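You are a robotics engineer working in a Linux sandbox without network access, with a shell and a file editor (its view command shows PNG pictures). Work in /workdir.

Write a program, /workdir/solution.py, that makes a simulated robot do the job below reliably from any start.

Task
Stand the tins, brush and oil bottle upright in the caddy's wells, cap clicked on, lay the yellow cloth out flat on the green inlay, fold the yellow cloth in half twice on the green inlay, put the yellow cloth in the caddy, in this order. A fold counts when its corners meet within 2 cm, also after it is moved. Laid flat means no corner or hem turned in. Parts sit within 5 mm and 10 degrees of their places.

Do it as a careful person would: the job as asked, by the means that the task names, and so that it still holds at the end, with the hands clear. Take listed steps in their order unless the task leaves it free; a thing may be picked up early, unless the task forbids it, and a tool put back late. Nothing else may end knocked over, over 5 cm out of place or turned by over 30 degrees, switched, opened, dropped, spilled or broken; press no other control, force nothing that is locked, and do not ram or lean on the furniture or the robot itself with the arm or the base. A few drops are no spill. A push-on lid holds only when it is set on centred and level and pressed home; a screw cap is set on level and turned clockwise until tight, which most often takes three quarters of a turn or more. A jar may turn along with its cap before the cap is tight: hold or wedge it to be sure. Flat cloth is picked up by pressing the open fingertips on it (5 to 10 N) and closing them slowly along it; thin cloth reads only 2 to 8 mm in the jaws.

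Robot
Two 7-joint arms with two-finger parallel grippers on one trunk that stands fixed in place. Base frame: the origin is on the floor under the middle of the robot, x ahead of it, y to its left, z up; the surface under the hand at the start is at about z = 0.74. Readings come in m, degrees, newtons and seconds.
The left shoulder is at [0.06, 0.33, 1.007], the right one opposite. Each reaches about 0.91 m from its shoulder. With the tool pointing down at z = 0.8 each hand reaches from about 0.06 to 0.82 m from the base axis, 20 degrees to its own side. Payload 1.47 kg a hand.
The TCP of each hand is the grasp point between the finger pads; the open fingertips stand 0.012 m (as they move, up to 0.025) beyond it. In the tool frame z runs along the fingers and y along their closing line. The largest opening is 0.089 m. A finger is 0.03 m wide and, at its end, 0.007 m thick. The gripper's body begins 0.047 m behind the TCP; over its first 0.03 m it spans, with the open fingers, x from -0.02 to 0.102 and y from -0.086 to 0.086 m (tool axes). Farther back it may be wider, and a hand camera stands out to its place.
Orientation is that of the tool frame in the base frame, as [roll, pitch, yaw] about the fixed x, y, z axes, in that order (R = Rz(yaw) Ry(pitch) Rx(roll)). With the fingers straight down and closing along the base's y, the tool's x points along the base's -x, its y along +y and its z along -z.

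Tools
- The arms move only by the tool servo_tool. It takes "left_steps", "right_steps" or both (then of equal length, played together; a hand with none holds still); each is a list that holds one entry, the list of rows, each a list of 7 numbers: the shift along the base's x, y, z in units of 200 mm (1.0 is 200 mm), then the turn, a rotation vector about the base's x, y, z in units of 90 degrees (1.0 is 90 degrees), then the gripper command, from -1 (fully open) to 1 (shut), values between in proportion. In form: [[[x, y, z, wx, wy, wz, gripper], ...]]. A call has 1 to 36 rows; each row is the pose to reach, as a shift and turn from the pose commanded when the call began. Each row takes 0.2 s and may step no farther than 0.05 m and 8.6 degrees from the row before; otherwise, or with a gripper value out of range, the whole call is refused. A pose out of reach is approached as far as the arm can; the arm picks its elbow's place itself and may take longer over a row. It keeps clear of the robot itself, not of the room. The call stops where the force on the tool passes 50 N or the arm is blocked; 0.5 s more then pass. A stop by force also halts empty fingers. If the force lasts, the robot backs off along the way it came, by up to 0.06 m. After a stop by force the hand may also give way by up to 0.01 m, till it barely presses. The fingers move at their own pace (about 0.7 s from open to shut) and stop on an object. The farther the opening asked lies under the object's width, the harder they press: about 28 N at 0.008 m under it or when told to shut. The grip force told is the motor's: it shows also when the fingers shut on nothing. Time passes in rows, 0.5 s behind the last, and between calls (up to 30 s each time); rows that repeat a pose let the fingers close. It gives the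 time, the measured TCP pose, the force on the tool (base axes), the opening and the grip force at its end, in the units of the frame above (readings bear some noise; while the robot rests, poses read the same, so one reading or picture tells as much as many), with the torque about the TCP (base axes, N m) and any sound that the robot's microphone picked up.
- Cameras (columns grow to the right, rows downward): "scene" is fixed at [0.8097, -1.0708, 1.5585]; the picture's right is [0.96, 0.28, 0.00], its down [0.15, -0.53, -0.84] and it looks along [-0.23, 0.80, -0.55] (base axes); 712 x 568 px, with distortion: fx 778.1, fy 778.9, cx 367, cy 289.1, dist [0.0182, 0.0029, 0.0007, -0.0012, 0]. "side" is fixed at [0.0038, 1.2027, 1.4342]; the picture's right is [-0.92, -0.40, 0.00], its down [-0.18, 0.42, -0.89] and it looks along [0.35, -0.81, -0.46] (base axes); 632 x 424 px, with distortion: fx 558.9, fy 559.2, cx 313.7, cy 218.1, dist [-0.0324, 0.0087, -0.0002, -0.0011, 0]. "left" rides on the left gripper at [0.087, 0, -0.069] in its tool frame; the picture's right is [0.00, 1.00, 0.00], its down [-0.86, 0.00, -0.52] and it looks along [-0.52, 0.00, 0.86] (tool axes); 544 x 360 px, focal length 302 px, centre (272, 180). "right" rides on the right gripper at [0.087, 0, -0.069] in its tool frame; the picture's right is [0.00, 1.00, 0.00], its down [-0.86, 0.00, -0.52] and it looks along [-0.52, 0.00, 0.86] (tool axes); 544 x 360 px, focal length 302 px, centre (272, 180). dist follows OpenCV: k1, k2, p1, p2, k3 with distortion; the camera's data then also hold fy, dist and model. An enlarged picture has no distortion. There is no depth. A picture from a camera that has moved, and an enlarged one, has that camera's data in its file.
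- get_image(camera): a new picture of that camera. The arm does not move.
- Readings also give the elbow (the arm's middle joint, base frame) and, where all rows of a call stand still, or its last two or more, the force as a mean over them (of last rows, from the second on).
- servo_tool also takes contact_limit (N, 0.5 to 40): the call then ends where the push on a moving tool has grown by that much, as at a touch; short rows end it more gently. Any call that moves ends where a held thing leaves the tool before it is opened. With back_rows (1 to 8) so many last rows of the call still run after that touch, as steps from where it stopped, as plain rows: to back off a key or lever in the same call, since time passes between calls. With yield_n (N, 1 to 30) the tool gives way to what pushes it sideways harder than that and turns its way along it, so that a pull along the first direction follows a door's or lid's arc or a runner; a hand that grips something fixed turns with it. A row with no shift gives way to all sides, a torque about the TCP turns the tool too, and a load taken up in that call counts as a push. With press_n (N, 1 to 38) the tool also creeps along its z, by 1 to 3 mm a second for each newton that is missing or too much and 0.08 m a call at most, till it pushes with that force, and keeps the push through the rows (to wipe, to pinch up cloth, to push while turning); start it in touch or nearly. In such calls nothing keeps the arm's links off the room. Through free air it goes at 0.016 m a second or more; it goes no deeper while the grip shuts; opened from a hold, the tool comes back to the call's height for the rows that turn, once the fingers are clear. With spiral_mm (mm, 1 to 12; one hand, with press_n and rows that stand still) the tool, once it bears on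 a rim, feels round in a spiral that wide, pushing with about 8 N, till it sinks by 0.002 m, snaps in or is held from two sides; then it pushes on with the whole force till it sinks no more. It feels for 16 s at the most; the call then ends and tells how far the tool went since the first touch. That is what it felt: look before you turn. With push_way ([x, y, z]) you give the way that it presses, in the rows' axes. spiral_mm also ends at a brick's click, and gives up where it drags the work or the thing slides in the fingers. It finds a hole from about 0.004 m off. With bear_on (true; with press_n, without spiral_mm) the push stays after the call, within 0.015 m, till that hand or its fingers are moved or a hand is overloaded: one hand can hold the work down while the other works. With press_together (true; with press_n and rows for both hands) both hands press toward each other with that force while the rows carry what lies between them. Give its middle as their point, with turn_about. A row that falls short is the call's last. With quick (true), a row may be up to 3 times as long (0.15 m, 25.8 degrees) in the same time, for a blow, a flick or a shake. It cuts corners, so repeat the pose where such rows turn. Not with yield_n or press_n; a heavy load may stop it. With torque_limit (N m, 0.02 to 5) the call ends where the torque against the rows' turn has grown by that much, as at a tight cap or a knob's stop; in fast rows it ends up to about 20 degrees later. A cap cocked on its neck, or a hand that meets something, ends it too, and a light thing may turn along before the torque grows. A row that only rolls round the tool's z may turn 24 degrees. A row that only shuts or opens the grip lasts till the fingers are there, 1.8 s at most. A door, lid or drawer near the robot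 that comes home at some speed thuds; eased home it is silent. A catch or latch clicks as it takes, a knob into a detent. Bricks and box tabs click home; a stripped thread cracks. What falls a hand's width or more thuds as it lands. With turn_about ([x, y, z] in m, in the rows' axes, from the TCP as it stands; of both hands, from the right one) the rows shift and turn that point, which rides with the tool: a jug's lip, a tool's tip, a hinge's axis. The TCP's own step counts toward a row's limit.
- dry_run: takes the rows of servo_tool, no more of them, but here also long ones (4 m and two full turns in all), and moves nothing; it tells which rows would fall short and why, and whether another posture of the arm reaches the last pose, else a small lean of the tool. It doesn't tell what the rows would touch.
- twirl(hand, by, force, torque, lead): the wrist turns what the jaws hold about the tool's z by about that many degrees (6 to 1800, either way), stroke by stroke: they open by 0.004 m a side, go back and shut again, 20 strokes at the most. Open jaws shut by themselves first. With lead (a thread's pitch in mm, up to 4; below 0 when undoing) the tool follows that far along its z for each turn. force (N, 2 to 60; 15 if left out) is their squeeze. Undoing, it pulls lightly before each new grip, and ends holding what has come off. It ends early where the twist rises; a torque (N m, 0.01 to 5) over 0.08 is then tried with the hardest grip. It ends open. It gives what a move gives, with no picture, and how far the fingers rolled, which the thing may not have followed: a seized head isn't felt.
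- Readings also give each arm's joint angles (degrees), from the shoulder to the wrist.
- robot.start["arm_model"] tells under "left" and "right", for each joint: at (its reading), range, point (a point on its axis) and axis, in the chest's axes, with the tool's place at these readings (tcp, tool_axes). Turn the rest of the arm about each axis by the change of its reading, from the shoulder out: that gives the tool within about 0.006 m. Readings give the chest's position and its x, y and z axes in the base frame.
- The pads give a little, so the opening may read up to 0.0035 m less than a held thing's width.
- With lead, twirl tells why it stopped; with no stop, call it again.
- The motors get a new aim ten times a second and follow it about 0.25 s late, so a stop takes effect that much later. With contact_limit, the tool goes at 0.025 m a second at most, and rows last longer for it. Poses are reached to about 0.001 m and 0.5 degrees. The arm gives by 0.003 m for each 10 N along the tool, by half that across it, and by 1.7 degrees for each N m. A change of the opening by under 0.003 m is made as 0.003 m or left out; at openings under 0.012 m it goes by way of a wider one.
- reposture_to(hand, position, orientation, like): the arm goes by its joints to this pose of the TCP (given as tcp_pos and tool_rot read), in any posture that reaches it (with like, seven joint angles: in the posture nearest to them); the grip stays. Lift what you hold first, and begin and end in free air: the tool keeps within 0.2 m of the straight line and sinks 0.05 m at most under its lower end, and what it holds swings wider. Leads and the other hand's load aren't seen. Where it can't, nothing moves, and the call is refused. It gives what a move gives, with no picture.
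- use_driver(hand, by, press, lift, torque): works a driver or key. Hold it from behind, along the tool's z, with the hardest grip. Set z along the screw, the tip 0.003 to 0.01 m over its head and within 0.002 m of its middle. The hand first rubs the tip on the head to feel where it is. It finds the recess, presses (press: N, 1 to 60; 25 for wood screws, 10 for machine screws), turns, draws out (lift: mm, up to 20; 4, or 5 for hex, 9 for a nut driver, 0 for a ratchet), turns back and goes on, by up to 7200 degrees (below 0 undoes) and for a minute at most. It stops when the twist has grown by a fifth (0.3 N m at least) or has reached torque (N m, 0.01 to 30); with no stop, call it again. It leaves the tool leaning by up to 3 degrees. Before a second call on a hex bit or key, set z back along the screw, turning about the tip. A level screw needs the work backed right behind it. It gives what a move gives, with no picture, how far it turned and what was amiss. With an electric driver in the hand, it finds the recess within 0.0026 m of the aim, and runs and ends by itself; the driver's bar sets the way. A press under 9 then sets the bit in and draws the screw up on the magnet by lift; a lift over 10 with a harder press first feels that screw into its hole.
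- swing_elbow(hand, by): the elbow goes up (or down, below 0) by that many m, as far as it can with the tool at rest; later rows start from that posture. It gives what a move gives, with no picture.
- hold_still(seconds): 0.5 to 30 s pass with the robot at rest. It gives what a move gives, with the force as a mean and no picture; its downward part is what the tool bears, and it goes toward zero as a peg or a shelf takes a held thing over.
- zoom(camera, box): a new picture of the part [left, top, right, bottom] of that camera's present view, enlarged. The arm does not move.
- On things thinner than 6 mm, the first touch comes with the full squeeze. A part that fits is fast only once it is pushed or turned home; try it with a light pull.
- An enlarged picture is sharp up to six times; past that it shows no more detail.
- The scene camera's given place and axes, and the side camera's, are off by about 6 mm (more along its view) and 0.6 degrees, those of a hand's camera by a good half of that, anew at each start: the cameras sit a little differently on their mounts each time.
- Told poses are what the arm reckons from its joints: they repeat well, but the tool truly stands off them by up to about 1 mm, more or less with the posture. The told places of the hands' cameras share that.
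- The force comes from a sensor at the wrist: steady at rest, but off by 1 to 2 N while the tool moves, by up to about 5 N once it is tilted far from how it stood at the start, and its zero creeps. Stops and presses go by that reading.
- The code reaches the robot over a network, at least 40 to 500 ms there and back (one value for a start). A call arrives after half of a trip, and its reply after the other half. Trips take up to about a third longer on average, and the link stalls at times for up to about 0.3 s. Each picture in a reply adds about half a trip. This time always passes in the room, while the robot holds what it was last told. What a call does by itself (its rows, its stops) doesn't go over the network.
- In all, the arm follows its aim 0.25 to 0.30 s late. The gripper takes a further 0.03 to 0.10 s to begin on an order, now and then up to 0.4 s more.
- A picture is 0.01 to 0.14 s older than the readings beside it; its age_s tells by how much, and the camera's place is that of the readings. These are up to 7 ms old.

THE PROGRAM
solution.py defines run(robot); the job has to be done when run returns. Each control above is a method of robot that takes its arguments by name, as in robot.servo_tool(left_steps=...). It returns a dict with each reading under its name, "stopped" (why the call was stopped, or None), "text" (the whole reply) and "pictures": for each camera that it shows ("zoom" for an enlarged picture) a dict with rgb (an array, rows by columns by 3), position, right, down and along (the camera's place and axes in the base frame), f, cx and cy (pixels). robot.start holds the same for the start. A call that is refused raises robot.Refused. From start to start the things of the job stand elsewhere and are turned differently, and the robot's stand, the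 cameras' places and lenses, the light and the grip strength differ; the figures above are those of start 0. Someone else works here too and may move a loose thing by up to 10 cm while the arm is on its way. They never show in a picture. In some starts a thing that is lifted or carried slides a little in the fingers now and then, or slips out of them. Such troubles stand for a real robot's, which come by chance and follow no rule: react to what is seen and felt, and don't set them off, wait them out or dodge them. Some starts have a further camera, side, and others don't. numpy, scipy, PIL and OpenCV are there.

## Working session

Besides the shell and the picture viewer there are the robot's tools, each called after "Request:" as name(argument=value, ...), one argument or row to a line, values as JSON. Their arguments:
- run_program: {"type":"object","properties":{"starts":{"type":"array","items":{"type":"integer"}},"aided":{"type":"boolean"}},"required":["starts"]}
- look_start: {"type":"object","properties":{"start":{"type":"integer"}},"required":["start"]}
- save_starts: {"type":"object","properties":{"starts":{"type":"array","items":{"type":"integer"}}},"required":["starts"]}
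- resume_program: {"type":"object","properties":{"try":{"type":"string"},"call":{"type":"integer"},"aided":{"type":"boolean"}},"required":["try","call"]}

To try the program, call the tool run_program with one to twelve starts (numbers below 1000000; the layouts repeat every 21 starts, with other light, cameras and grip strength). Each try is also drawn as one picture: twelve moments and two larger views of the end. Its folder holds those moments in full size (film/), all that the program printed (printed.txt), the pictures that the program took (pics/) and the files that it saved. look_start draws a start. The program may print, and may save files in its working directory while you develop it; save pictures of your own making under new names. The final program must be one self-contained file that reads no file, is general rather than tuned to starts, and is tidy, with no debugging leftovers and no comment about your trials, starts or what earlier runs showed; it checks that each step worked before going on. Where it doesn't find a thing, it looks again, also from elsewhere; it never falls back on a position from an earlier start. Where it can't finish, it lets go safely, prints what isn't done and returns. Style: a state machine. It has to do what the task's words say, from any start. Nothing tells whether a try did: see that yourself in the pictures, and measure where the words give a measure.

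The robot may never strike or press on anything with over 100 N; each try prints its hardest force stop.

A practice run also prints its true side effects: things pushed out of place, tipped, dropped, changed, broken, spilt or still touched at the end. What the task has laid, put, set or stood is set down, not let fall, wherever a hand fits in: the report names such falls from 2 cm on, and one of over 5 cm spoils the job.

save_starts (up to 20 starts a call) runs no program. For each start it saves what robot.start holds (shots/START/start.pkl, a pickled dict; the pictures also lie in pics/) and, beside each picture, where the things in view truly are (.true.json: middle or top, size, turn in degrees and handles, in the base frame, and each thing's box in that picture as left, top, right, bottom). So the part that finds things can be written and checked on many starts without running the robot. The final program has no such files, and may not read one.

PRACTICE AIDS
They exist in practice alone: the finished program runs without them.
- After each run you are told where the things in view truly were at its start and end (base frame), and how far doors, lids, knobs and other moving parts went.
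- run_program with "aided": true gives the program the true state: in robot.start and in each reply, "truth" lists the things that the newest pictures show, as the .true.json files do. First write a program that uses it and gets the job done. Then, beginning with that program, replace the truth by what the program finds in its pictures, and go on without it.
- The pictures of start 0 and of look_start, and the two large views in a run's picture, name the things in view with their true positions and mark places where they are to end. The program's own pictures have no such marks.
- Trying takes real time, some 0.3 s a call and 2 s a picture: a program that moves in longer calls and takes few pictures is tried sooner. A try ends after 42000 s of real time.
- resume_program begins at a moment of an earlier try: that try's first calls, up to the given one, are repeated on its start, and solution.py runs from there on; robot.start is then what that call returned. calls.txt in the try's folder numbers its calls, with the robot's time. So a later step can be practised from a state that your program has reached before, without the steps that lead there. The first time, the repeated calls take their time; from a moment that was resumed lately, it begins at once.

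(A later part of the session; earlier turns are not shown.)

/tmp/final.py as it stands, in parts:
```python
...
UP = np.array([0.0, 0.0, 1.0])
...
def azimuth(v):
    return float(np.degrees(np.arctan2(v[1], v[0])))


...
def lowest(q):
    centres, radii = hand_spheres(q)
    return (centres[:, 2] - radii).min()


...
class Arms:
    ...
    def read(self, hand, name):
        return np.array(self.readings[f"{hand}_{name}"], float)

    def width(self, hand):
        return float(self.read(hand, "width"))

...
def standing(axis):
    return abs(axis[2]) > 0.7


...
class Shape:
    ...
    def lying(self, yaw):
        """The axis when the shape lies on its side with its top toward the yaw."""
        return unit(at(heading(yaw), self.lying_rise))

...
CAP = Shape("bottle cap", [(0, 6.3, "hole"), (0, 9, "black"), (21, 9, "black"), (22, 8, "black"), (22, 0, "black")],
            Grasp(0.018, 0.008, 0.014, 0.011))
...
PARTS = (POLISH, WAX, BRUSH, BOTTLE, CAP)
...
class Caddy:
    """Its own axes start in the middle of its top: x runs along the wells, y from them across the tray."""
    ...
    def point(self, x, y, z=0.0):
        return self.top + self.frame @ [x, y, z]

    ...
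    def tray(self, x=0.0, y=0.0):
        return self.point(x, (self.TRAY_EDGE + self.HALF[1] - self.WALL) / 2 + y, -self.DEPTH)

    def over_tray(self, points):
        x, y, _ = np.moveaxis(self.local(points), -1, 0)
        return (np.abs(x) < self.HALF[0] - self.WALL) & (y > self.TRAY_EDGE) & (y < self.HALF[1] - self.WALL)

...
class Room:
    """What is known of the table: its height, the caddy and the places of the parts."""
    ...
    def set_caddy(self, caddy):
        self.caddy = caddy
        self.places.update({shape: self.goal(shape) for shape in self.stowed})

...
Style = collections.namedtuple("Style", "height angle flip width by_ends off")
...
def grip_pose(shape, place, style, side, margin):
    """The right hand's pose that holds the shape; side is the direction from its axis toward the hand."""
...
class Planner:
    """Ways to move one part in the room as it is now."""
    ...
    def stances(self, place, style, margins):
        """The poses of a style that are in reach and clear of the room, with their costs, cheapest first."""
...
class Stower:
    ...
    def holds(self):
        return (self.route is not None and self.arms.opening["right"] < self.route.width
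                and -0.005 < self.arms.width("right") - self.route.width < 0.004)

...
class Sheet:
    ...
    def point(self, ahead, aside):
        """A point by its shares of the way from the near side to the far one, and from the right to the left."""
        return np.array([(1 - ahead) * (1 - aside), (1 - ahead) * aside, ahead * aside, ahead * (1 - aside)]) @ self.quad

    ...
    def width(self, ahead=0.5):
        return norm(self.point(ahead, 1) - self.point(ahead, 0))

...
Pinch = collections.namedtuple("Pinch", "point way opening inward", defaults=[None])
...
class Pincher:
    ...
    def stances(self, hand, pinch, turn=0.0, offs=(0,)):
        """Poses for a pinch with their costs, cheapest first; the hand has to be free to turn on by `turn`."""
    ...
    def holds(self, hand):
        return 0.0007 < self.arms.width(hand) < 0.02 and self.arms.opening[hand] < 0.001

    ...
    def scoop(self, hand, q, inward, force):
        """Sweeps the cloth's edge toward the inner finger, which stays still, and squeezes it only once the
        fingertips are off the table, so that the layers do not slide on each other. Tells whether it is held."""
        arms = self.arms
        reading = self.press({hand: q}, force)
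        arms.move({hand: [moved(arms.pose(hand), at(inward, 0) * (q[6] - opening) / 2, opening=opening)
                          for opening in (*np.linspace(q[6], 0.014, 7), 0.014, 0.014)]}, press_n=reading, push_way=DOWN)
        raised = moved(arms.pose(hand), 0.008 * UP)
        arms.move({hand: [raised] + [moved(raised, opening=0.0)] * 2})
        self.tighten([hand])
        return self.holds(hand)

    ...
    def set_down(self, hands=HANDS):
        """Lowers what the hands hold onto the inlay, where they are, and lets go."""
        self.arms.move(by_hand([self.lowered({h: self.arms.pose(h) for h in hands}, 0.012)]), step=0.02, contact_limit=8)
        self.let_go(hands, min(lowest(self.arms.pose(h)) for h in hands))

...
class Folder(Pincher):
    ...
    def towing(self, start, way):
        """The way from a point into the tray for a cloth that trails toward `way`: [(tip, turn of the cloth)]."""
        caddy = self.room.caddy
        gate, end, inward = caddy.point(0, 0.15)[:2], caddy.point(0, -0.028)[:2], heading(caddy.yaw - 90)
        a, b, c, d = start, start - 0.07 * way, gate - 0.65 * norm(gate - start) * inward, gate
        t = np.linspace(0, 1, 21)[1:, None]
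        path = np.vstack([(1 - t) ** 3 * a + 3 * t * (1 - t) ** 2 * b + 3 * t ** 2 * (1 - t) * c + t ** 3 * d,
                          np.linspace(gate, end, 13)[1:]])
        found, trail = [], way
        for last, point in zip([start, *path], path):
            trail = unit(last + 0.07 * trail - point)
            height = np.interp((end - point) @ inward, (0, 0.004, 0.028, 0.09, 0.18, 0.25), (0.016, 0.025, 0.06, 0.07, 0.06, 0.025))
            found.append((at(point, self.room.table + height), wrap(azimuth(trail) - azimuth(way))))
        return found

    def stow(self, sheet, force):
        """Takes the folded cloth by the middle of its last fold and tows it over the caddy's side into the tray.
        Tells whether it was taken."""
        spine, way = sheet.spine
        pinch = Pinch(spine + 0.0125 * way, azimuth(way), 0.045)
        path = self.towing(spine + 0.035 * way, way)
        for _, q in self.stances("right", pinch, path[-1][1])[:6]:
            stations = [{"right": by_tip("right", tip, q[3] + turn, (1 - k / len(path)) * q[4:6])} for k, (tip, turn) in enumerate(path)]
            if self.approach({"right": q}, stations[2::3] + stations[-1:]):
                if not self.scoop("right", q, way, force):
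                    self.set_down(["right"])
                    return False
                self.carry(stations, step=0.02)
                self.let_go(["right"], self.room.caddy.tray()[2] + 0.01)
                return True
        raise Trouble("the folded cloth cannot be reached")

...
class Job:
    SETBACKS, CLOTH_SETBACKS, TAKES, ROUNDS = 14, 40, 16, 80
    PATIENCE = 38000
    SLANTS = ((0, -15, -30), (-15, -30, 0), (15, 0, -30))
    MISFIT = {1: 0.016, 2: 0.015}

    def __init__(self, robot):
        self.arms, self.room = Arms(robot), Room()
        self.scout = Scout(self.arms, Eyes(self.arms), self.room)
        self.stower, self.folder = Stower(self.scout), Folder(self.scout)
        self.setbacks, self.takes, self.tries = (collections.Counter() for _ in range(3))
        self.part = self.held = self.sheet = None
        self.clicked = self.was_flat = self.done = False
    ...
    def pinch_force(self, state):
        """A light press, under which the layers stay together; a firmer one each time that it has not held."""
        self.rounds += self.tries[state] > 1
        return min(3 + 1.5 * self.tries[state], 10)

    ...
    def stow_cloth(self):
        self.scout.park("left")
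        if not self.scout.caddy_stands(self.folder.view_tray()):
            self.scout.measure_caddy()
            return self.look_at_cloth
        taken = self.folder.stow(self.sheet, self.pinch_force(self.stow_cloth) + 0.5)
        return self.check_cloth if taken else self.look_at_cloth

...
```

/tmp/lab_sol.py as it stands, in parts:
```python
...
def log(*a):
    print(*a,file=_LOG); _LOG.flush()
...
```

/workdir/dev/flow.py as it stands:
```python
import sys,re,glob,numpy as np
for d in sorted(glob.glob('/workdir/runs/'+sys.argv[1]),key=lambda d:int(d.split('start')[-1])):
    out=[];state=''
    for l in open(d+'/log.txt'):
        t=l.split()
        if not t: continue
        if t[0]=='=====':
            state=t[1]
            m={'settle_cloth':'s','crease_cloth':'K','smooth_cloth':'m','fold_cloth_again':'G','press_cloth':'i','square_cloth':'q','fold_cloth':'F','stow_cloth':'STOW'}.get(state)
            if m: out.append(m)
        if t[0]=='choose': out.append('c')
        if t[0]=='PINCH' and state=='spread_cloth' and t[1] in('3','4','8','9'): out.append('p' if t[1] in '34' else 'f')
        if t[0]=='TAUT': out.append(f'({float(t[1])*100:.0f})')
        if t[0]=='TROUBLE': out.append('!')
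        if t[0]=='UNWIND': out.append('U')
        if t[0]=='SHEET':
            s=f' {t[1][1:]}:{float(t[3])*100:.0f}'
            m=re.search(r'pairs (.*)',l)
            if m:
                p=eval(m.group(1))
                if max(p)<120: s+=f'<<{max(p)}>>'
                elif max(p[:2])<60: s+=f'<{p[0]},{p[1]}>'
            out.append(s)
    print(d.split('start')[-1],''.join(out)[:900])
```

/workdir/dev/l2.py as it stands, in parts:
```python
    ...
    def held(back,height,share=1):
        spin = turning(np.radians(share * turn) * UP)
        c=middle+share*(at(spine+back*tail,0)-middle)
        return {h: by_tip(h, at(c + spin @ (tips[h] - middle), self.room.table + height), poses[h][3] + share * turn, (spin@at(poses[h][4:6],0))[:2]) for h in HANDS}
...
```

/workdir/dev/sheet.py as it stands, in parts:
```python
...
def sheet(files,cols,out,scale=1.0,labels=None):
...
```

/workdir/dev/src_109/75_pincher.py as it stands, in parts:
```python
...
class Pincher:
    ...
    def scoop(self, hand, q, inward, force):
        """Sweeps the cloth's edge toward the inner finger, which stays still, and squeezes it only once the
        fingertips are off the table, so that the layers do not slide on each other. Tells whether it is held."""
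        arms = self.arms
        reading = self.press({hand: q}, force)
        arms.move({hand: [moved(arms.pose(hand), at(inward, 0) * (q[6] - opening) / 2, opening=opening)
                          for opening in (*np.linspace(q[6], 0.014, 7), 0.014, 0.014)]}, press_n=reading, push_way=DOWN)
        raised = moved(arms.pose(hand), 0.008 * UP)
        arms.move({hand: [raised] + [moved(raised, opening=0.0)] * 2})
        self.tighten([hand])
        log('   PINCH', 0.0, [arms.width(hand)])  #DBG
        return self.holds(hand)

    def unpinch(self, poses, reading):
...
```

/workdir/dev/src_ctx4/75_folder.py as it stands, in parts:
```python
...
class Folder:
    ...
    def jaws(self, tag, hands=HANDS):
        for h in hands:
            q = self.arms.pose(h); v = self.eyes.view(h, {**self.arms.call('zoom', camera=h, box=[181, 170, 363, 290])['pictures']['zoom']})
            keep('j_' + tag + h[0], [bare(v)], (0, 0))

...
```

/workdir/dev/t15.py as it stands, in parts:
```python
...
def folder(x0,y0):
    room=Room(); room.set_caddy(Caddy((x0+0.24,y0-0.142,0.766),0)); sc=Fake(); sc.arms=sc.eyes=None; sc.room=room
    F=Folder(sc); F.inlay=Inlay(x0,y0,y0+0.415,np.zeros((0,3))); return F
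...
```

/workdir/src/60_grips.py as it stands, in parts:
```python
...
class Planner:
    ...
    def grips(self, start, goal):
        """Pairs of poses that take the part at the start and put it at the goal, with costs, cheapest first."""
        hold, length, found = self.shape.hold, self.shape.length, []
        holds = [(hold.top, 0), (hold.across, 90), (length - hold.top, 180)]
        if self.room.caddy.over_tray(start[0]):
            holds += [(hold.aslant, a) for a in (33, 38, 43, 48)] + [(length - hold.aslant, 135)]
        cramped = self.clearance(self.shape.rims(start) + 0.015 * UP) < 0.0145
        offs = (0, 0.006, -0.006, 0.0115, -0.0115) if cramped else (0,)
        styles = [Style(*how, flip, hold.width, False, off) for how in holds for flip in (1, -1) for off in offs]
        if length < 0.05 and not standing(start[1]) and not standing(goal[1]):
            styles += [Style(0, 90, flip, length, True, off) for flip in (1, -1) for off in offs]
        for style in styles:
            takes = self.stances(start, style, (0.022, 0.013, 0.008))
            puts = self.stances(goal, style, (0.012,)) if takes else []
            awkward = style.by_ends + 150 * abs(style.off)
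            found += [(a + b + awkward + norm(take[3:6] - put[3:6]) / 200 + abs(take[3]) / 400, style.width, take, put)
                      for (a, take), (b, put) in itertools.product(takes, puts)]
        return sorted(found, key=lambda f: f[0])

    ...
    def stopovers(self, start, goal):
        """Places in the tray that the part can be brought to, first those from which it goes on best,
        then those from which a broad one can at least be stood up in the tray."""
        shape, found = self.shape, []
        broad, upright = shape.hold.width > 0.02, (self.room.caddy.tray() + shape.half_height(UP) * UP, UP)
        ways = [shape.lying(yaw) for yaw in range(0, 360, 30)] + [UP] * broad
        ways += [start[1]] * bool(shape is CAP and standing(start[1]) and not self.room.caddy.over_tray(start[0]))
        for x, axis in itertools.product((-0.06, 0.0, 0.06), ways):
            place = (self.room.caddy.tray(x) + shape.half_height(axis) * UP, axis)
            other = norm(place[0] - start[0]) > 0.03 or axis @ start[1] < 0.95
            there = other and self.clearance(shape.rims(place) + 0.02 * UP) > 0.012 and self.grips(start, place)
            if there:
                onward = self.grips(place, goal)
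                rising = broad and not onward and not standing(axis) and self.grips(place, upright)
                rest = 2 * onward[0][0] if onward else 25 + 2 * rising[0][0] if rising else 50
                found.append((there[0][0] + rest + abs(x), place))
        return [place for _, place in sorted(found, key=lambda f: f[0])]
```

```bash
cd /workdir; cat dev/deadend.py; cat dev/rigid.py; grep -h BAD /tmp/dead0.txt /tmp/dead1.txt | head -100
```

```text
"offline: can every rest pose of every part be brought home by the planner?"
import sys,time,json,glob; sys.path.insert(0,'/tmp')
import importlib.util
spec=importlib.util.spec_from_file_location('S',sys.argv[2] if len(sys.argv)>2 else '/workdir/dev/final_110.py'); S=importlib.util.module_from_spec(spec); spec.loader.exec_module(S)
globals().update(vars(S))
NM={POLISH:'polish tin',WAX:'wax tin',BOTTLE:'oil bottle',CAP:'black bottle cap',BRUSH:'dusting brush'}
lay=[]
for d in sorted(glob.glob('/workdir/shots/*')):
    T={}
    for f in glob.glob(d+'/**/*.true.json',recursive=True):
        t=json.load(open(f)); t=t if isinstance(t,list) else t.get('things',t)
        for x in t: T[x['name']+('T' if 'top' in x else '')]=x
    if all(n in T for n in NM.values()) and 'caddyT' in T: lay.append(T)
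class A:
    def can_follow(s,w): return True
    def move(s,*a,**k): s.last=a[0]['right'][-1]; s.moves.append(s.last)
    def shift(s,*a,**k): pass
    def pose(s,h): return s.last
class Sc:
    def travel(s,*a,**k): pass
for seed in range(int(sys.argv[1]),int(sys.argv[1])+100000):
    rng=np.random.default_rng(seed); T=lay[rng.integers(len(lay))]; k=rng.integers(5); shape=PARTS[k]
    room=Room(); room.stowed=list(PARTS[:k]); top=T['caddyT']['top']; room.set_caddy(Caddy((top[0],top[1]-0.0325,0.766),0))
    for o in PARTS[k+1:]:
        t=T[NM[o]]; room.places[o]=(np.array(t['centre']),UP if o not in (BRUSH,CAP) else o.lying(t['yaw']))
    a=np.array(T[NM[shape]]['centre'][:2]); b=room.goal(shape)[0][:2]
    while True:
        xy=a+rng.random()*(b-a)+rng.normal(0,0.04,2)
        r=rng.random(); ax=shape.lying(rng.uniform(0,360)) if r<0.75 or shape in (BRUSH,BOTTLE) else UP if r<0.9 else -UP
        c=room.resting(shape,xy[None],ax)[0]
        if room.clearance(shape.rims((c,ax))+0.004*UP,without=shape)>0.0005 and (c[2]<0.78 or standing(ax)) and xy[0]>top[0]-0.3: break
    sc=Sc(); sc.arms=A(); sc.eyes=None; sc.room=room; st=Stower(sc); room.places[shape]=(c,ax); hist=''; t0=time.time()
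    for n in range(9):
        if st.plan(shape):
            room.places[shape]=st.route.goal
            if norm(st.route.goal[0]-room.goal(shape)[0])<1e-6: hist+='H'; break
            hist+='u' if standing(st.route.goal[1]) else 'l'
        else:
            sc.arms.moves=[]
            try: st.nudge(shape)
            except Trouble: hist+='X'; break
            p=room.places[shape]; room.places[shape]=(p[0]+0.8*(sc.arms.moves[1][:3]-sc.arms.moves[0][:3]),p[1]); hist+='n'
    print(seed,'OK ' if hist[-1]=='H' else 'BAD',shape.name,'caddy',top[:2],'local',room.caddy.local(c).round(3).tolist(),ax.round(2).tolist(),hist,int(time.time()-t0),flush=True)
class Lab(Job):
    def find_inlay(self): return self.finish
def run(robot):
    truth0(robot); J=Lab(robot); J.run(); print(int(_time.time()-_T0))
5 BAD bottle cap caddy [0.698, -0.288] local [-0.103, -0.044, -0.01] [-0.0, -0.0, -1.0] nnnnnnnnn 6
46 BAD bottle cap caddy [0.648, -0.288] local [-0.248, -0.044, -0.015] [-0.0, -0.0, -1.0] unnnnnnnn 5
61 BAD wax tin caddy [0.698, -0.238] local [-0.025, -0.081, 0.022] [-0.0, -0.0, -1.0] nnnnnnnnn 3
75 BAD wax tin caddy [0.698, -0.288] local [-0.16, 0.009, -0.004] [-0.0, -0.0, -1.0] nnnnnnnnn 4
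76 BAD bottle cap caddy [0.598, -0.188] local [0.078, -0.078, 0.009] [-0.36, 0.93, 0.0] X 0
101 BAD bottle cap caddy [0.698, -0.238] local [0.025, -0.051, -0.01] [-0.0, -0.0, -1.0] nnnnnnnnn 4
112 BAD polish tin caddy [0.698, -0.188] local [-0.203, 0.015, -0.004] [-0.0, -0.0, -1.0] nnnnnnnnn 6
146 BAD bottle cap caddy [0.698, -0.288] local [-0.12, -0.171, -0.015] [-0.0, -0.0, -1.0] unnnnnnnn 4
171 BAD polish tin caddy [0.648, -0.238] local [-0.191, 0.003, -0.004] [-0.0, -0.0, -1.0] nnnnnnnnn 10
179 BAD bottle cap caddy [0.548, -0.238] local [-0.136, -0.161, -0.015] [-0.0, -0.0, -1.0] unnnnnnnn 6
196 BAD bottle cap caddy [0.648, -0.288] local [-0.169, -0.034, -0.015] [-0.0, -0.0, -1.0] unnnnnnnn 5
212 BAD brush caddy [0.648, -0.238] local [0.212, -0.12, -0.018] [0.33, -0.94, 0.03] nnnnnnnnn 2
216 BAD bottle cap caddy [0.548, -0.238] local [-0.119, -0.231, -0.015] [-0.0, -0.0, -1.0] unnnnnnnn 5
239 BAD polish tin caddy [0.648, -0.288] local [-0.235, 0.02, -0.004] [-0.0, -0.0, -1.0] nnnnnnnnn 7
243 BAD brush caddy [0.648, -0.288] local [0.108, -0.106, 0.008] [-0.47, 0.88, 0.03] nnnnnnnnn 1
251 BAD brush caddy [0.698, -0.288] local [0.146, -0.139, -0.018] [-0.0, 1.0, 0.03] nnnnnnnnn 2
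265 BAD wax tin caddy [0.598, -0.238] local [-0.168, -0.033, -0.004] [-0.0, -0.0, -1.0] nnnnnnnnn 4
304 BAD brush caddy [0.698, -0.188] local [0.077, -0.067, 0.008] [0.25, -0.97, 0.03] nnnnnnnnn 1
324 BAD wax tin caddy [0.698, -0.288] local [-0.217, 0.116, -0.004] [-0.0, -0.0, -1.0] nnnnnnnnn 5
347 BAD wax tin caddy [0.598, -0.288] local [-0.17, -0.02, -0.004] [-0.0, -0.0, -1.0] nnnnnnnnn 4
349 BAD wax tin caddy [0.648, -0.238] local [0.054, -0.094, 0.022] [-0.0, -0.0, -1.0] nnnnnnnnn 2
363 BAD bottle cap caddy [0.698, -0.288] local [0.012, -0.098, 0.011] [-0.0, -0.0, -1.0] unnnnnnnn 5
367 BAD wax tin caddy [0.598, -0.238] local [-0.009, -0.113, 0.022] [-0.0, -0.0, -1.0] nnnnnnnnn 4
368 BAD wax tin caddy [0.548, -0.238] local [-0.033, -0.069, 0.022] [-0.0, -0.0, -1.0] nnnnnnnnl 5
392 BAD wax tin caddy [0.648, -0.288] local [-0.027, -0.098, 0.022] [-0.0, -0.0, -1.0] nnnnnnnnn 4
406 BAD polish tin caddy [0.548, -0.238] local [-0.249, 0.003, -0.004] [-0.0, -0.0, -1.0] nnnnnnnnn 4
416 BAD polish tin caddy [0.548, -0.288] local [-0.155, 0.043, -0.004] [-0.0, -0.0, -1.0] nnnnnnnnn 6
436 BAD wax tin caddy [0.548, -0.238] local [-0.146, -0.094, -0.004] [-0.0, -0.0, -1.0] nnnnnnnnn 8
438 BAD bottle cap caddy [0.648, -0.288] local [0.016, -0.115, 0.011] [-0.0, -0.0, -1.0] nunnnnnnn 6
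466 BAD polish tin caddy [0.648, -0.288] local [-0.26, 0.057, -0.004] [-0.0, -0.0, -1.0] nnnnnnnnn 4
479 BAD wax tin caddy [0.648, -0.188] local [-0.206, -0.083, -0.004] [-0.0, -0.0, -1.0] nnnnnnnnn 6
496 BAD bottle cap caddy [0.598, -0.238] local [-0.246, 0.094, -0.015] [-0.0, -0.0, -1.0] unnnnnnnn 5
506 BAD wax tin caddy [0.648, -0.288] local [-0.199, -0.127, -0.004] [-0.0, -0.0, -1.0] nnnnnnnnn 7
509 BAD wax tin caddy [0.548, -0.238] local [-0.031, -0.092, 0.022] [-0.0, -0.0, -1.0] nnnnnnnnn 5
522 BAD polish tin caddy [0.698, -0.238] local [-0.218, -0.018, -0.004] [-0.0, -0.0, -1.0] nnnnnnnnn 4
531 BAD bottle cap caddy [0.648, -0.288] local [0.089, -0.074, 0.009] [-0.82, 0.57, 0.0] X 0
534 BAD brush caddy [0.648, -0.188] local [0.169, -0.026, -0.018] [0.62, 0.78, 0.03] nnnnnnnnn 1
537 BAD wax tin caddy [0.648, -0.288] local [-0.179, -0.063, -0.004] [-0.0, -0.0, -1.0] nnnnnnnnn 4
539 BAD polish tin caddy [0.648, -0.288] local [-0.2, 0.02, -0.004] [-0.0, -0.0, -1.0] nnnnnnnnn 11
554 BAD bottle cap caddy [0.698, -0.288] local [0.071, -0.082, 0.009] [-0.35, -0.94, 0.0] X 0
559 BAD bottle cap caddy [0.648, -0.188] local [0.02, -0.086, 0.011] [-0.0, -0.0, -1.0] unnnnnnnn 7
569 BAD bottle cap caddy [0.548, -0.238] local [-0.151, -0.109, -0.015] [-0.0, -0.0, -1.0] unnnnnnnn 6
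587 BAD wax tin caddy [0.648, -0.288] local [-0.19, 0.071, -0.004] [-0.0, -0.0, -1.0] nnnnnnnnn 4
588 BAD bottle cap caddy [0.598, -0.288] local [0.054, -0.122, 0.011] [-0.0, -0.0, -1.0] unnnnnnnn 7
639 BAD bottle cap caddy [0.698, -0.288] local [-0.141, -0.121, -0.015] [-0.0, -0.0, -1.0] unnnnnnnn 6
658 BAD polish tin caddy [0.648, -0.188] local [-0.225, 0.102, -0.004] [-0.0, -0.0, -1.0] nnnnnnnnn 4
659 BAD polish tin caddy [0.548, -0.238] local [-0.265, 0.063, -0.004] [-0.0, -0.0, -1.0] nnnnnnnnn 4
670 BAD wax tin caddy [0.548, -0.238] local [-0.17, 0.026, -0.004] [-0.0, -0.0, -1.0] nnnnnnnnn 4
701 BAD bottle cap caddy [0.698, -0.288] local [0.061, -0.158, -0.015] [-0.0, -0.0, -1.0] nunnnnnnn 4
718 BAD bottle cap caddy [0.598, -0.238] local [-0.099, 0.004, -0.01] [-0.0, -0.0, -1.0] nnnnnnnnn 7
756 BAD wax tin caddy [0.598, -0.188] local [-0.145, 0.003, -0.004] [-0.0, -0.0, -1.0] nnnnnnnnn 6
766 BAD wax tin caddy [0.648, -0.188] local [-0.172, -0.024, -0.004] [-0.0, -0.0, -1.0] nnnnnnnnn 4
797 BAD wax tin caddy [0.548, -0.238] local [-0.169, -0.086, -0.004] [-0.0, -0.0, -1.0] nnnnnnnnn 5
800 BAD wax tin caddy [0.548, -0.288] local [-0.185, -0.02, -0.004] [-0.0, -0.0, -1.0] nnnnnnnnn 4
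5005 BAD wax tin caddy [0.548, -0.238] local [-0.108, -0.158, -0.004] [-0.0, -0.0, -1.0] nnnnnnnnn 6
5007 BAD bottle cap caddy [0.648, -0.288] local [0.001, -0.032, -0.01] [-0.0, -0.0, -1.0] nnnnnnnnn 4
5031 BAD wax tin caddy [0.698, -0.288] local [-0.061, -0.157, -0.004] [-0.0, -0.0, -1.0] nnnnnnnnn 6
5070 BAD polish tin caddy [0.698, -0.188] local [-0.157, -0.017, -0.004] [-0.0, -0.0, -1.0] nnnnnnnnn 7
5084 BAD wax tin caddy [0.648, -0.288] local [-0.014, -0.07, 0.022] [-0.0, -0.0, -1.0] nnnnnnnlu 7
5091 BAD polish tin caddy [0.648, -0.238] local [-0.205, 0.061, -0.004] [-0.0, -0.0, -1.0] nnnnnnnnn 4
5098 BAD wax tin caddy [0.698, -0.288] local [-0.153, -0.064, -0.004] [-0.0, -0.0, -1.0] nnnnnnnnn 7
5110 BAD bottle cap caddy [0.648, -0.288] local [-0.206, 0.042, -0.015] [-0.0, -0.0, -1.0] unnnnnnnn 5
5130 BAD polish tin caddy [0.598, -0.188] local [-0.216, 0.064, -0.004] [-0.0, -0.0, -1.0] nnnnnnnnn 4
5158 BAD bottle cap caddy [0.648, -0.138] local [-0.016, -0.035, -0.01] [-0.0, -0.0, -1.0] nnnnnnnnn 4
5160 BAD wax tin caddy [0.648, -0.288] local [-0.202, -0.084, -0.004] [-0.0, -0.0, -1.0] nnnnnnnnn 4
5177 BAD wax tin caddy [0.648, -0.238] local [-0.163, -0.102, -0.004] [-0.0, -0.0, -1.0] nnnnnnnnn 4
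5183 BAD polish tin caddy [0.548, -0.288] local [-0.225, 0.005, -0.004] [-0.0, -0.0, -1.0] nnnnnnnnn 5
5188 BAD bottle cap caddy [0.698, -0.288] local [-0.086, 0.025, -0.01] [-0.0, -0.0, -1.0] nnnnnnnnn 4
5198 BAD polish tin caddy [0.648, -0.188] local [-0.193, 0.001, -0.004] [-0.0, -0.0, -1.0] nnnnnnnnn 4
5200 BAD wax tin caddy [0.548, -0.238] local [-0.215, -0.125, -0.004] [-0.0, -0.0, -1.0] nnnnnnnnn 4
5206 BAD bottle cap caddy [0.648, -0.188] local [-0.149, -0.17, -0.015] [-0.0, -0.0, -1.0] unnnnnnnn 5
5227 BAD wax tin caddy [0.598, -0.288] local [-0.191, -0.044, -0.004] [-0.0, -0.0, -1.0] nnnnnnnnn 4
5228 BAD bottle cap caddy [0.648, -0.188] local [-0.187, -0.138, -0.015] [-0.0, -0.0, -1.0] unnnnnnnn 5
5233 BAD polish tin caddy [0.648, -0.288] local [-0.215, -0.017, -0.004] [-0.0, -0.0, -1.0] nnnnnnnnn 4
5234 BAD polish tin caddy [0.548, -0.288] local [-0.164, 0.101, -0.004] [-0.0, -0.0, -1.0] nnnnnnnnn 4
5235 BAD wax tin caddy [0.698, -0.238] local [-0.148, -0.062, -0.004] [-0.0, -0.0, -1.0] nnnnnnnnn 6
5236 BAD brush caddy [0.698, -0.238] local [0.102, -0.065, 0.008] [-0.59, 0.81, 0.03] nnnnnnnnn 1
5281 BAD wax tin caddy [0.648, -0.288] local [-0.197, -0.203, -0.004] [-0.0, -0.0, -1.0] nnnnnnnnn 4
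5300 BAD bottle cap caddy [0.648, -0.288] local [-0.166, -0.013, -0.015] [-0.0, -0.0, -1.0] unnnnnnnn 5
5312 BAD bottle cap caddy [0.598, -0.288] local [0.053, -0.039, -0.01] [-0.0, -0.0, -1.0] nnnnnnnnn 6
5319 BAD bottle cap caddy [0.648, -0.238] local [-0.059, -0.078, 0.011] [-0.0, -0.0, -1.0] nnnunnnnn 8
5332 BAD bottle cap caddy [0.598, -0.188] local [0.044, -0.149, -0.015] [-0.0, -0.0, -1.0] unnnnnnnn 7
5346 BAD wax tin caddy [0.598, -0.238] local [-0.027, -0.092, 0.022] [-0.0, -0.0, -1.0] nnnnnnnnn 4
5372 BAD polish tin caddy [0.548, -0.238] local [-0.154, 0.005, -0.004] [-0.0, -0.0, -1.0] nnnnnnnnn 12
5396 BAD polish tin caddy [0.648, -0.288] local [-0.164, -0.194, -0.004] [-0.0, -0.0, -1.0] nnnnnnnnn 4
5423 BAD bottle cap caddy [0.548, -0.238] local [-0.057, -0.118, 0.011] [-0.0, -0.0, -1.0] nunnnnnnn 7
5435 BAD bottle cap caddy [0.548, -0.238] local [0.043, -0.02, -0.01] [-0.0, -0.0, -1.0] nnnnnnnnn 4
5440 BAD polish tin caddy [0.598, -0.288] local [-0.171, -0.057, -0.004] [-0.0, -0.0, -1.0] nnnnnnnnn 13
5442 BAD polish tin caddy [0.548, -0.238] local [-0.162, 0.053, -0.004] [-0.0, -0.0, -1.0] nnnnnnnnn 6
5443 BAD polish tin caddy [0.648, -0.288] local [-0.158, 0.019, -0.004] [-0.0, -0.0, -1.0] nnnnnnnnn 15
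5454 BAD polish tin caddy [0.648, -0.288] local [-0.204, 0.073, -0.004] [-0.0, -0.0, -1.0] nnnnnnnnn 4
5456 BAD wax tin caddy [0.648, -0.138] local [-0.01, -0.096, 0.022] [-0.0, -0.0, -1.0] nnnnnnnnn 4
5457 BAD wax tin caddy [0.548, -0.238] local [-0.161, -0.039, -0.004] [-0.0, -0.0, -1.0] nnnnnnnnn 4
5467 BAD brush caddy [0.698, -0.288] local [0.18, -0.093, -0.018] [-0.87, -0.5, 0.03] nnnnnnnnn 2
5468 BAD wax tin caddy [0.548, -0.288] local [-0.121, -0.038, 0.022] [-0.0, -0.0, -1.0] nnnnnnnnn 4
5474 BAD polish tin caddy [0.598, -0.288] local [-0.226, 0.16, -0.004] [-0.0, -0.0, -1.0] nnnnnnnnn 12
5484 BAD bottle cap caddy [0.698, -0.288] local [-0.047, -0.125, 0.011] [-0.0, -0.0, -1.0] unnnnnnnn 6
5510 BAD bottle cap caddy [0.648, -0.288] local [-0.174, -0.105, -0.015] [-0.0, -0.0, -1.0] unnnnnnnn 6
5515 BAD bottle cap caddy [0.648, -0.238] local [0.007, -0.076, 0.009] [0.88, -0.48, 0.0] X 0
5518 BAD wax tin caddy [0.648, -0.238] local [-0.214, -0.09, -0.004] [-0.0, -0.0, -1.0] nnnnnnnnn 7
```

```bash
cd /workdir; python3 dev/flow.py '108_*'; echo; python3 dev/flow.py '106_*'; ls runs | sed 's/_start.*//' | sort -n | uniq -c | tail -30 | tr '\n' ' '; nproc; free -g | head -2
```

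```text
46 UU!UUU 0:26 1:30 2:30c(33)U 3:43c(26) 4:98c(27) 5:98c(27)U 6:98K 7:97c(26) 8:99q 9:100F 10:51<9,7>G 13:26<<14>>i 14:26<<15>>STOW 15:26<<21>>m 16:26<<20>>m 17:26<<26>>m 18:26<<28>>
48 U!UUUU 0:18c(31) 1:63c(35) 2:65c(34) 3:64 4:46 5:28c(29) 6:54s 7:55c(29) 8:81c(25) 9:100K 10:99c(27)U 11:101q 12:101F 13:51<4,7>G 16:26<<12>>i 17:26<<12>>STOW 18:26<<17>>m 19:26<<17>>m 20:25<<19>>m 21:25<<15>>
56 !UUU 0:21c(44) 1:48c(26) 2:92c(28)U 3:96c(26) 4:99K 5:96c(26) 6:100q 7:101F 8:52<5,7>GU 11:26<<14>>i 12:26<<13>>STOW 13:26<<25>>m 14:26<<22>>m 15:26<<17>>
58 U 0:21 1:33c(45) 2:42c(25)U 3:93c(27) 4:100K 5:98c(27) 6:100q 7:100q 8:100F 9:51<8,3>G 12:26<<14>>i 13:26<<14>>STOW 14:26<<11>>
59 !UU 0:19c(34) 1:54c(27) 2:28c(28) 3:74c(29) 4:84c(26) 5:83c(27) 6:101s 7:100K 8:99c(26) 9:101F 10:52<18,12>G 13:26<<23>>i 14:26<<20>>STOW 15:25<<19>>
60 UU!UU 0:23c(20) 1:53 2:50c(29) 3:78c(38) 4:92c(26) 5:98K 6:98c(27)U 7:100F 8:51<5,19>G 11:26<<18>>i 12:26<<17>>STOW 13:25<<25>>m 14:25<<25>>m 15:25<<23>>m 16:25<<19>>
62 UU 0:25 1:32c(34) 2:30c(45) 3:53c(27) 4:56c(24) 5:98K 6:97c(27) 7:100q 8:101F 9:51<4,20>G 12:26<<13>>i 13:26<<12>>STOW 14:26<<28>>m 15:26<<29>>m 16:26<<30>>m 17:26<<29>>
63 UUU!U!UU 0:19c(39) 1:45c(48) 2:48c(25)U 3:88c(27) 4:100K 5:99c(26)U 6:98q 7:100F 8:52<9,10>GU 11:26<<19>>i 12:26<<19>>STOW 13:26<<16>>
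64 UU!UU 0:22c(29) 1:70c(28) 2:68c(32)UU 3:93c(38)U 4:90c(27)U 5:100K 6:99c(26) 7:100s 8:100q 9:100F 10:52<2,23>G 13:26<<13>>i 14:26<<13>>STOW 15:26<<7>>
66 U!!U 0:20c(21) 1:31c(33) 2:70c(25) 3:85c(27) 4:100K 5:99c(27) 6:99q 7:98F 8:52<27,15>GU 11:26<<25>>i 12:26<<25>>STOW 13:26<<54>>m 14:26<<49>>m 15:24<<38>>
67 UUUU 0:26 1:28c(45) 2:42c(25) 3:94c(27)UU 4:100KU 5:98c(27) 6:100F 7:51<4,6>G 10:26<<8>>i 11:26<<8>>STOW 12:26<<16>>m 13:26<<16>>m 14:26<<16>>m 15:26<<14>>
68 UU!UU 0:23 1:28c(42) 2:35c(38) 3:43 4:38c(40) 5:51c(34) 6:74c(26)U 7:99K 8:96c(25) 9:99F 10:52<7,4>GU 13:26<<7>>i 14:26<<7>>STOW 15:26<<21>>m 16:26<<20>>m 17:25<<16>>

48 
51 UUUU
52 U
56 
     12 090       1 091       1 092       1 093       1 094       1 095       1 096       1 097       1 098       1 099       1 100       1 101       1 102       1 103      12 104      12 105       4 106      12 107      12 108      12 109       1 110       1 111       1 112       1 113       1 114       1 115       1 116       1 117       1 118       1 119 2
               total        used        free      shared  buff/cache   available
Mem:               3           0           3           0           0           3
```

```bash
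cd /workdir; cp -r src dev/src_ctx19; python3 - <<'E'
import re
def sub(f,a,b):
    s=open(f).read(); assert s.count(a)==1,(f,a,s.count(a)); open(f,'w').write(s.replace(a,b))
sub('src/75_pincher.py','''        fingertips are off the table, so that the layers do not slide on each other. Tells whether it is held."""''','''        fingertips are off the table, so that the layers do not slide on each other."""''')
sub('src/75_pincher.py','''        log('   PINCH', 0.0, [arms.width(hand)])  #DBG
        return self.holds(hand)
''','''        log('   SCOOP', arms.width(hand))  #DBG
''')
sub('src/80_folder.py','''    def stow(self, sheet, force):
        """Takes the folded cloth by the middle of its last fold and tows it over the caddy's side into the tray.
        Tells whether it was taken."""
        spine, way = sheet.spine
        pinch = Pinch(spine + 0.0125 * way, azimuth(way), 0.045)
        path = self.towing(spine + 0.035 * way, way)''','''    def stow(self, sheet, bite, force, choosy):
        """Takes the folded cloth by the middle of its last fold and tows it over the caddy's side into the tray.
        Tells whether it was taken; if choosy, only with all layers and no pleat between the jaws."""
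        spine, way = sheet.spine
        pinch = Pinch(spine + (bite - 0.01) / 2 * way, azimuth(way), bite + 0.01)
        path = self.towing(spine + bite * way, way)''')
sub('src/80_folder.py','''                if not self.scoop("right", q, way, force):
                    self.set_down(["right"])''','''                self.scoop("right", q, way, force)
                if not self.holds("right") or choosy and not 0.0033 < self.arms.width("right") < 0.007:
                    self.set_down(["right"])''')
sub('src/80_folder.py','caddy.point(0, -0.028)[:2]','caddy.point(0, -0.03)[:2]')
sub('src/90_job.py','''        taken = self.folder.stow(self.sheet, self.pinch_force(self.stow_cloth) + 0.5)''','''        tries = self.tries[self.stow_cloth]
        taken = self.folder.stow(self.sheet, self.BITES[tries % 3], 4 + self.pinch_force(self.stow_cloth) / 4, tries < 4)''')
sub('src/90_job.py','''    MISFIT = {''','''    BITES = (0.023, 0.02, 0.016)
    MISFIT = {''')
sub('src/60_grips.py','''            holds += [(hold.aslant, a) for a in (33, 38, 43, 48)] + [(length - hold.aslant, 135)]''','''            holds += [how for a in (33, 38, 43, 48) for how in ((hold.aslant, a), (length - hold.aslant, 180 - a))]''')
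sub('src/60_grips.py','''        ways += [start[1]] * bool(shape is CAP and standing(start[1]) and not self.room.caddy.over_tray(start[0]))''','''        if (start[1][2] < -0.7 or shape is CAP and start[1][2] > 0.7) and not self.room.caddy.over_tray(start[0]):
            ways.append(start[1])''')
E
cat dev/final.sh; dev/final.sh; python3 - <<'E'
s=open('/workdir/dev/deadend.py').read()
s=s.replace("for seed in range(int(sys.argv[1]),int(sys.argv[1])+100000):","for seed in (map(int,open(sys.argv[1]).read().split()) if sys.argv[1][0]=='/' else range(int(sys.argv[1]),int(sys.argv[1])+100000)):")
open('/workdir/dev/deadend.py','w').write(s)
E
grep -h BAD /tmp/dead0.txt | cut -d' ' -f1 | head -24 > /tmp/s0; grep -h BAD /tmp/dead1.txt | cut -d' ' -f1 | head -24 > /tmp/s1
(timeout 200 python3 dev/deadend.py /tmp/s0 /tmp/final.py > /tmp/d0.txt & timeout 200 python3 dev/deadend.py /tmp/s1 /tmp/final.py > /tmp/d1.txt; wait); cat /tmp/d0.txt /tmp/d1.txt
```

```text
#!/bin/bash
cd /workdir; cat src/*.py | grep -v '#DBG' > /tmp/final.py; python3 -c "import ast;ast.parse(open('/tmp/final.py').read())"
5 BAD bottle cap caddy [0.698, -0.288] local [-0.103, -0.044, -0.01] [-0.0, -0.0, -1.0] nnnnnnnnn 11
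46 BAD bottle cap caddy [0.648, -0.288] local [-0.248, -0.044, -0.015] [-0.0, -0.0, -1.0] unnnnnnnn 8
61 OK  wax tin caddy [0.698, -0.238] local [-0.025, -0.081, 0.022] [-0.0, -0.0, -1.0] uluH 6
75 OK  wax tin caddy [0.698, -0.288] local [-0.16, 0.009, -0.004] [-0.0, -0.0, -1.0] uluH 6
76 BAD bottle cap caddy [0.598, -0.188] local [0.078, -0.078, 0.009] [-0.36, 0.93, 0.0] X 0
101 BAD bottle cap caddy [0.698, -0.238] local [0.025, -0.051, -0.01] [-0.0, -0.0, -1.0] nnnnnnnnn 7
112 OK  polish tin caddy [0.698, -0.188] local [-0.203, 0.015, -0.004] [-0.0, -0.0, -1.0] uluH 8
146 BAD bottle cap caddy [0.698, -0.288] local [-0.12, -0.171, -0.015] [-0.0, -0.0, -1.0] unnnnnnnn 6
171 OK  polish tin caddy [0.648, -0.238] local [-0.191, 0.003, -0.004] [-0.0, -0.0, -1.0] uluH 10
179 BAD bottle cap caddy [0.548, -0.238] local [-0.136, -0.161, -0.015] [-0.0, -0.0, -1.0] unnnnnnnn 9
196 BAD bottle cap caddy [0.648, -0.288] local [-0.169, -0.034, -0.015] [-0.0, -0.0, -1.0] unnnnnnnn 8
212 BAD brush caddy [0.648, -0.238] local [0.212, -0.12, -0.018] [0.33, -0.94, 0.03] nnnnnnnnn 2
216 BAD bottle cap caddy [0.548, -0.238] local [-0.119, -0.231, -0.015] [-0.0, -0.0, -1.0] unnnnnnnn 9
239 OK  polish tin caddy [0.648, -0.288] local [-0.235, 0.02, -0.004] [-0.0, -0.0, -1.0] uluH 7
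243 BAD brush caddy [0.648, -0.288] local [0.108, -0.106, 0.008] [-0.47, 0.88, 0.03] nnnnnnnnn 1
251 BAD brush caddy [0.698, -0.288] local [0.146, -0.139, -0.018] [-0.0, 1.0, 0.03] nnnnnnnnn 2
265 OK  wax tin caddy [0.598, -0.238] local [-0.168, -0.033, -0.004] [-0.0, -0.0, -1.0] uluH 8
304 BAD brush caddy [0.698, -0.188] local [0.077, -0.067, 0.008] [0.25, -0.97, 0.03] nnnnnnnnn 1
324 OK  wax tin caddy [0.698, -0.288] local [-0.217, 0.116, -0.004] [-0.0, -0.0, -1.0] uluH 9
347 OK  wax tin caddy [0.598, -0.288] local [-0.17, -0.02, -0.004] [-0.0, -0.0, -1.0] uluH 8
349 OK  wax tin caddy [0.648, -0.238] local [0.054, -0.094, 0.022] [-0.0, -0.0, -1.0] uluH 7
363 BAD bottle cap caddy [0.698, -0.288] local [0.012, -0.098, 0.011] [-0.0, -0.0, -1.0] unnnnnnnn 8
367 OK  wax tin caddy [0.598, -0.238] local [-0.009, -0.113, 0.022] [-0.0, -0.0, -1.0] uluH 8
368 OK  wax tin caddy [0.548, -0.238] local [-0.033, -0.069, 0.022] [-0.0, -0.0, -1.0] uluH 9
5005 OK  wax tin caddy [0.548, -0.238] local [-0.108, -0.158, -0.004] [-0.0, -0.0, -1.0] uluH 13
5007 BAD bottle cap caddy [0.648, -0.288] local [0.001, -0.032, -0.01] [-0.0, -0.0, -1.0] nnnnnnnnn 7
5031 OK  wax tin caddy [0.698, -0.288] local [-0.061, -0.157, -0.004] [-0.0, -0.0, -1.0] uluH 9
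5070 OK  polish tin caddy [0.698, -0.188] local [-0.157, -0.017, -0.004] [-0.0, -0.0, -1.0] uluH 8
5084 OK  wax tin caddy [0.648, -0.288] local [-0.014, -0.07, 0.022] [-0.0, -0.0, -1.0] uluH 8
5091 OK  polish tin caddy [0.648, -0.238] local [-0.205, 0.061, -0.004] [-0.0, -0.0, -1.0] uluH 8
5098 OK  wax tin caddy [0.698, -0.288] local [-0.153, -0.064, -0.004] [-0.0, -0.0, -1.0] uluH 9
5110 BAD bottle cap caddy [0.648, -0.288] local [-0.206, 0.042, -0.015] [-0.0, -0.0, -1.0] unnnnnnnn 8
5130 OK  polish tin caddy [0.598, -0.188] local [-0.216, 0.064, -0.004] [-0.0, -0.0, -1.0] uluH 8
5158 BAD bottle cap caddy [0.648, -0.138] local [-0.016, -0.035, -0.01] [-0.0, -0.0, -1.0] nnnnnnnnn 6
5160 OK  wax tin caddy [0.648, -0.288] local [-0.202, -0.084, -0.004] [-0.0, -0.0, -1.0] uluH 7
5177 OK  wax tin caddy [0.648, -0.238] local [-0.163, -0.102, -0.004] [-0.0, -0.0, -1.0] uluH 7
5183 OK  polish tin caddy [0.548, -0.288] local [-0.225, 0.005, -0.004] [-0.0, -0.0, -1.0] uluH 10
5188 BAD bottle cap caddy [0.698, -0.288] local [-0.086, 0.025, -0.01] [-0.0, -0.0, -1.0] nnnnnnnnn 7
5198 OK  polish tin caddy [0.648, -0.188] local [-0.193, 0.001, -0.004] [-0.0, -0.0, -1.0] uluH 7
5200 OK  wax tin caddy [0.548, -0.238] local [-0.215, -0.125, -0.004] [-0.0, -0.0, -1.0] uluH 9
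5206 BAD bottle cap caddy [0.648, -0.188] local [-0.149, -0.17, -0.015] [-0.0, -0.0, -1.0] unnnnnnnn 8
5227 OK  wax tin caddy [0.598, -0.288] local [-0.191, -0.044, -0.004] [-0.0, -0.0, -1.0] uluH 8
5228 BAD bottle cap caddy [0.648, -0.188] local [-0.187, -0.138, -0.015] [-0.0, -0.0, -1.0] unnnnnnnn 8
5233 OK  polish tin caddy [0.648, -0.288] local [-0.215, -0.017, -0.004] [-0.0, -0.0, -1.0] uluH 8
5234 OK  polish tin caddy [0.548, -0.288] local [-0.164, 0.101, -0.004] [-0.0, -0.0, -1.0] uluH 9
5235 OK  wax tin caddy [0.698, -0.238] local [-0.148, -0.062, -0.004] [-0.0, -0.0, -1.0] uluH 8
5236 BAD brush caddy [0.698, -0.238] local [0.102, -0.065, 0.008] [-0.59, 0.81, 0.03] nnnnnnnnn 1
```

```bash
cd /workdir; cat > /tmp/t.py <<'E'
import importlib.util
spec=importlib.util.spec_from_file_location('S','/tmp/final.py'); S=importlib.util.module_from_spec(spec); spec.loader.exec_module(S)
globals().update(vars(S))
room=Room(); room.stowed=list(PARTS[:4]); room.set_caddy(Caddy((0.598,-0.27,0.766),0))
P=Planner(room,CAP)
for up in (1,-1):
  start=(room.caddy.tray()+0.011*UP,up*UP)
  for h,a in [(0.014,33),(0.014,43),(0.014,48),(0.008,147),(0.008,137),(0.008,132),(0.011,137),(0.014,137)]:
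    for flip in (1,-1):
        st=Style(h,a,flip,0.018,False,0)
        n=len(P.stances(start,st,(0.022,0.013,0.008)))
        m=[len(P.stances((room.caddy.tray()+0.009*UP,CAP.lying(y)),st,(0.012,))) for y in range(0,360,30)]
        q=grip_pose(CAP,start,st,np.array([-1.,0,0]),0.012)
        print(up,h,a,flip,n,m,round(1000*(lowest(q)-0.745),1))
E
python3 /tmp/t.py
```

```text
1 0.014 33 1 0 [0, 0, 0, 0, 0, 0, 0, 0, 0, 0, 0, 0] -1.7
1 0.014 33 -1 0 [0, 0, 0, 1, 1, 0, 0, 0, 0, 0, 0, 0] -1.7
1 0.014 43 1 0 [0, 0, 0, 0, 0, 0, 0, 0, 0, 0, 0, 0] -5.7
1 0.014 43 -1 0 [0, 0, 1, 1, 1, 1, 1, 1, 0, 0, 0, 0] -6.6
1 0.014 48 1 0 [0, 0, 0, 0, 0, 0, 0, 0, 0, 0, 0, 0] -7.6
1 0.014 48 -1 0 [0, 0, 1, 1, 1, 1, 1, 1, 1, 1, 0, 1] -18.7
1 0.008 147 1 0 [0, 0, 0, 0, 0, 0, 0, 0, 0, 1, 1, 0] -287.8
1 0.008 147 -1 0 [0, 0, 0, 0, 0, 0, 0, 0, 0, 0, 0, 0] -287.8
1 0.008 137 1 0 [1, 1, 0, 0, 0, 0, 0, 0, 1, 1, 1, 1] -253.0
1 0.008 137 -1 0 [0, 0, 0, 0, 0, 0, 0, 0, 0, 0, 0, 0] -253.0
1 0.008 132 1 0 [1, 1, 1, 1, 0, 1, 0, 0, 1, 1, 1, 1] -233.2
1 0.008 132 -1 0 [0, 0, 0, 0, 0, 0, 0, 0, 0, 0, 0, 0] -233.2
1 0.011 137 1 0 [1, 1, 0, 0, 0, 0, 0, 0, 1, 1, 1, 1] -250.0
1 0.011 137 -1 0 [0, 0, 0, 0, 0, 0, 0, 0, 0, 0, 0, 0] -250.0
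1 0.014 137 1 0 [1, 1, 0, 0, 0, 0, 0, 0, 1, 1, 1, 1] -247.0
1 0.014 137 -1 0 [0, 0, 0, 0, 0, 0, 0, 0, 0, 0, 0, 0] -247.0
-1 0.014 33 1 0 [0, 0, 0, 0, 0, 0, 0, 0, 0, 0, 0, 0] -287.8
-1 0.014 33 -1 0 [0, 0, 0, 1, 1, 0, 0, 0, 0, 0, 0, 0] -287.8
-1 0.014 43 1 0 [0, 0, 0, 0, 0, 0, 0, 0, 0, 0, 0, 0] -253.0
-1 0.014 43 -1 0 [0, 0, 1, 1, 1, 1, 1, 1, 0, 0, 0, 0] -253.0
-1 0.014 48 1 0 [0, 0, 0, 0, 0, 0, 0, 0, 0, 0, 0, 0] -233.2
-1 0.014 48 -1 0 [0, 0, 1, 1, 1, 1, 1, 1, 1, 1, 0, 1] -233.2
-1 0.008 147 1 0 [0, 0, 0, 0, 0, 0, 0, 0, 0, 1, 1, 0] -1.7
-1 0.008 147 -1 0 [0, 0, 0, 0, 0, 0, 0, 0, 0, 0, 0, 0] -1.7
-1 0.008 137 1 0 [1, 1, 0, 0, 0, 0, 0, 0, 1, 1, 1, 1] -6.6
-1 0.008 137 -1 0 [0, 0, 0, 0, 0, 0, 0, 0, 0, 0, 0, 0] -5.7
-1 0.008 132 1 0 [1, 1, 1, 1, 0, 1, 0, 0, 1, 1, 1, 1] -18.7
-1 0.008 132 -1 0 [0, 0, 0, 0, 0, 0, 0, 0, 0, 0, 0, 0] -7.6
-1 0.011 137 1 0 [1, 1, 0, 0, 0, 0, 0, 0, 1, 1, 1, 1] -9.6
-1 0.011 137 -1 0 [0, 0, 0, 0, 0, 0, 0, 0, 0, 0, 0, 0] -8.7
-1 0.014 137 1 0 [1, 1, 0, 0, 0, 0, 0, 0, 1, 1, 1, 1] -12.6
-1 0.014 137 -1 0 [0, 0, 0, 0, 0, 0, 0, 0, 0, 0, 0, 0] -11.7
```

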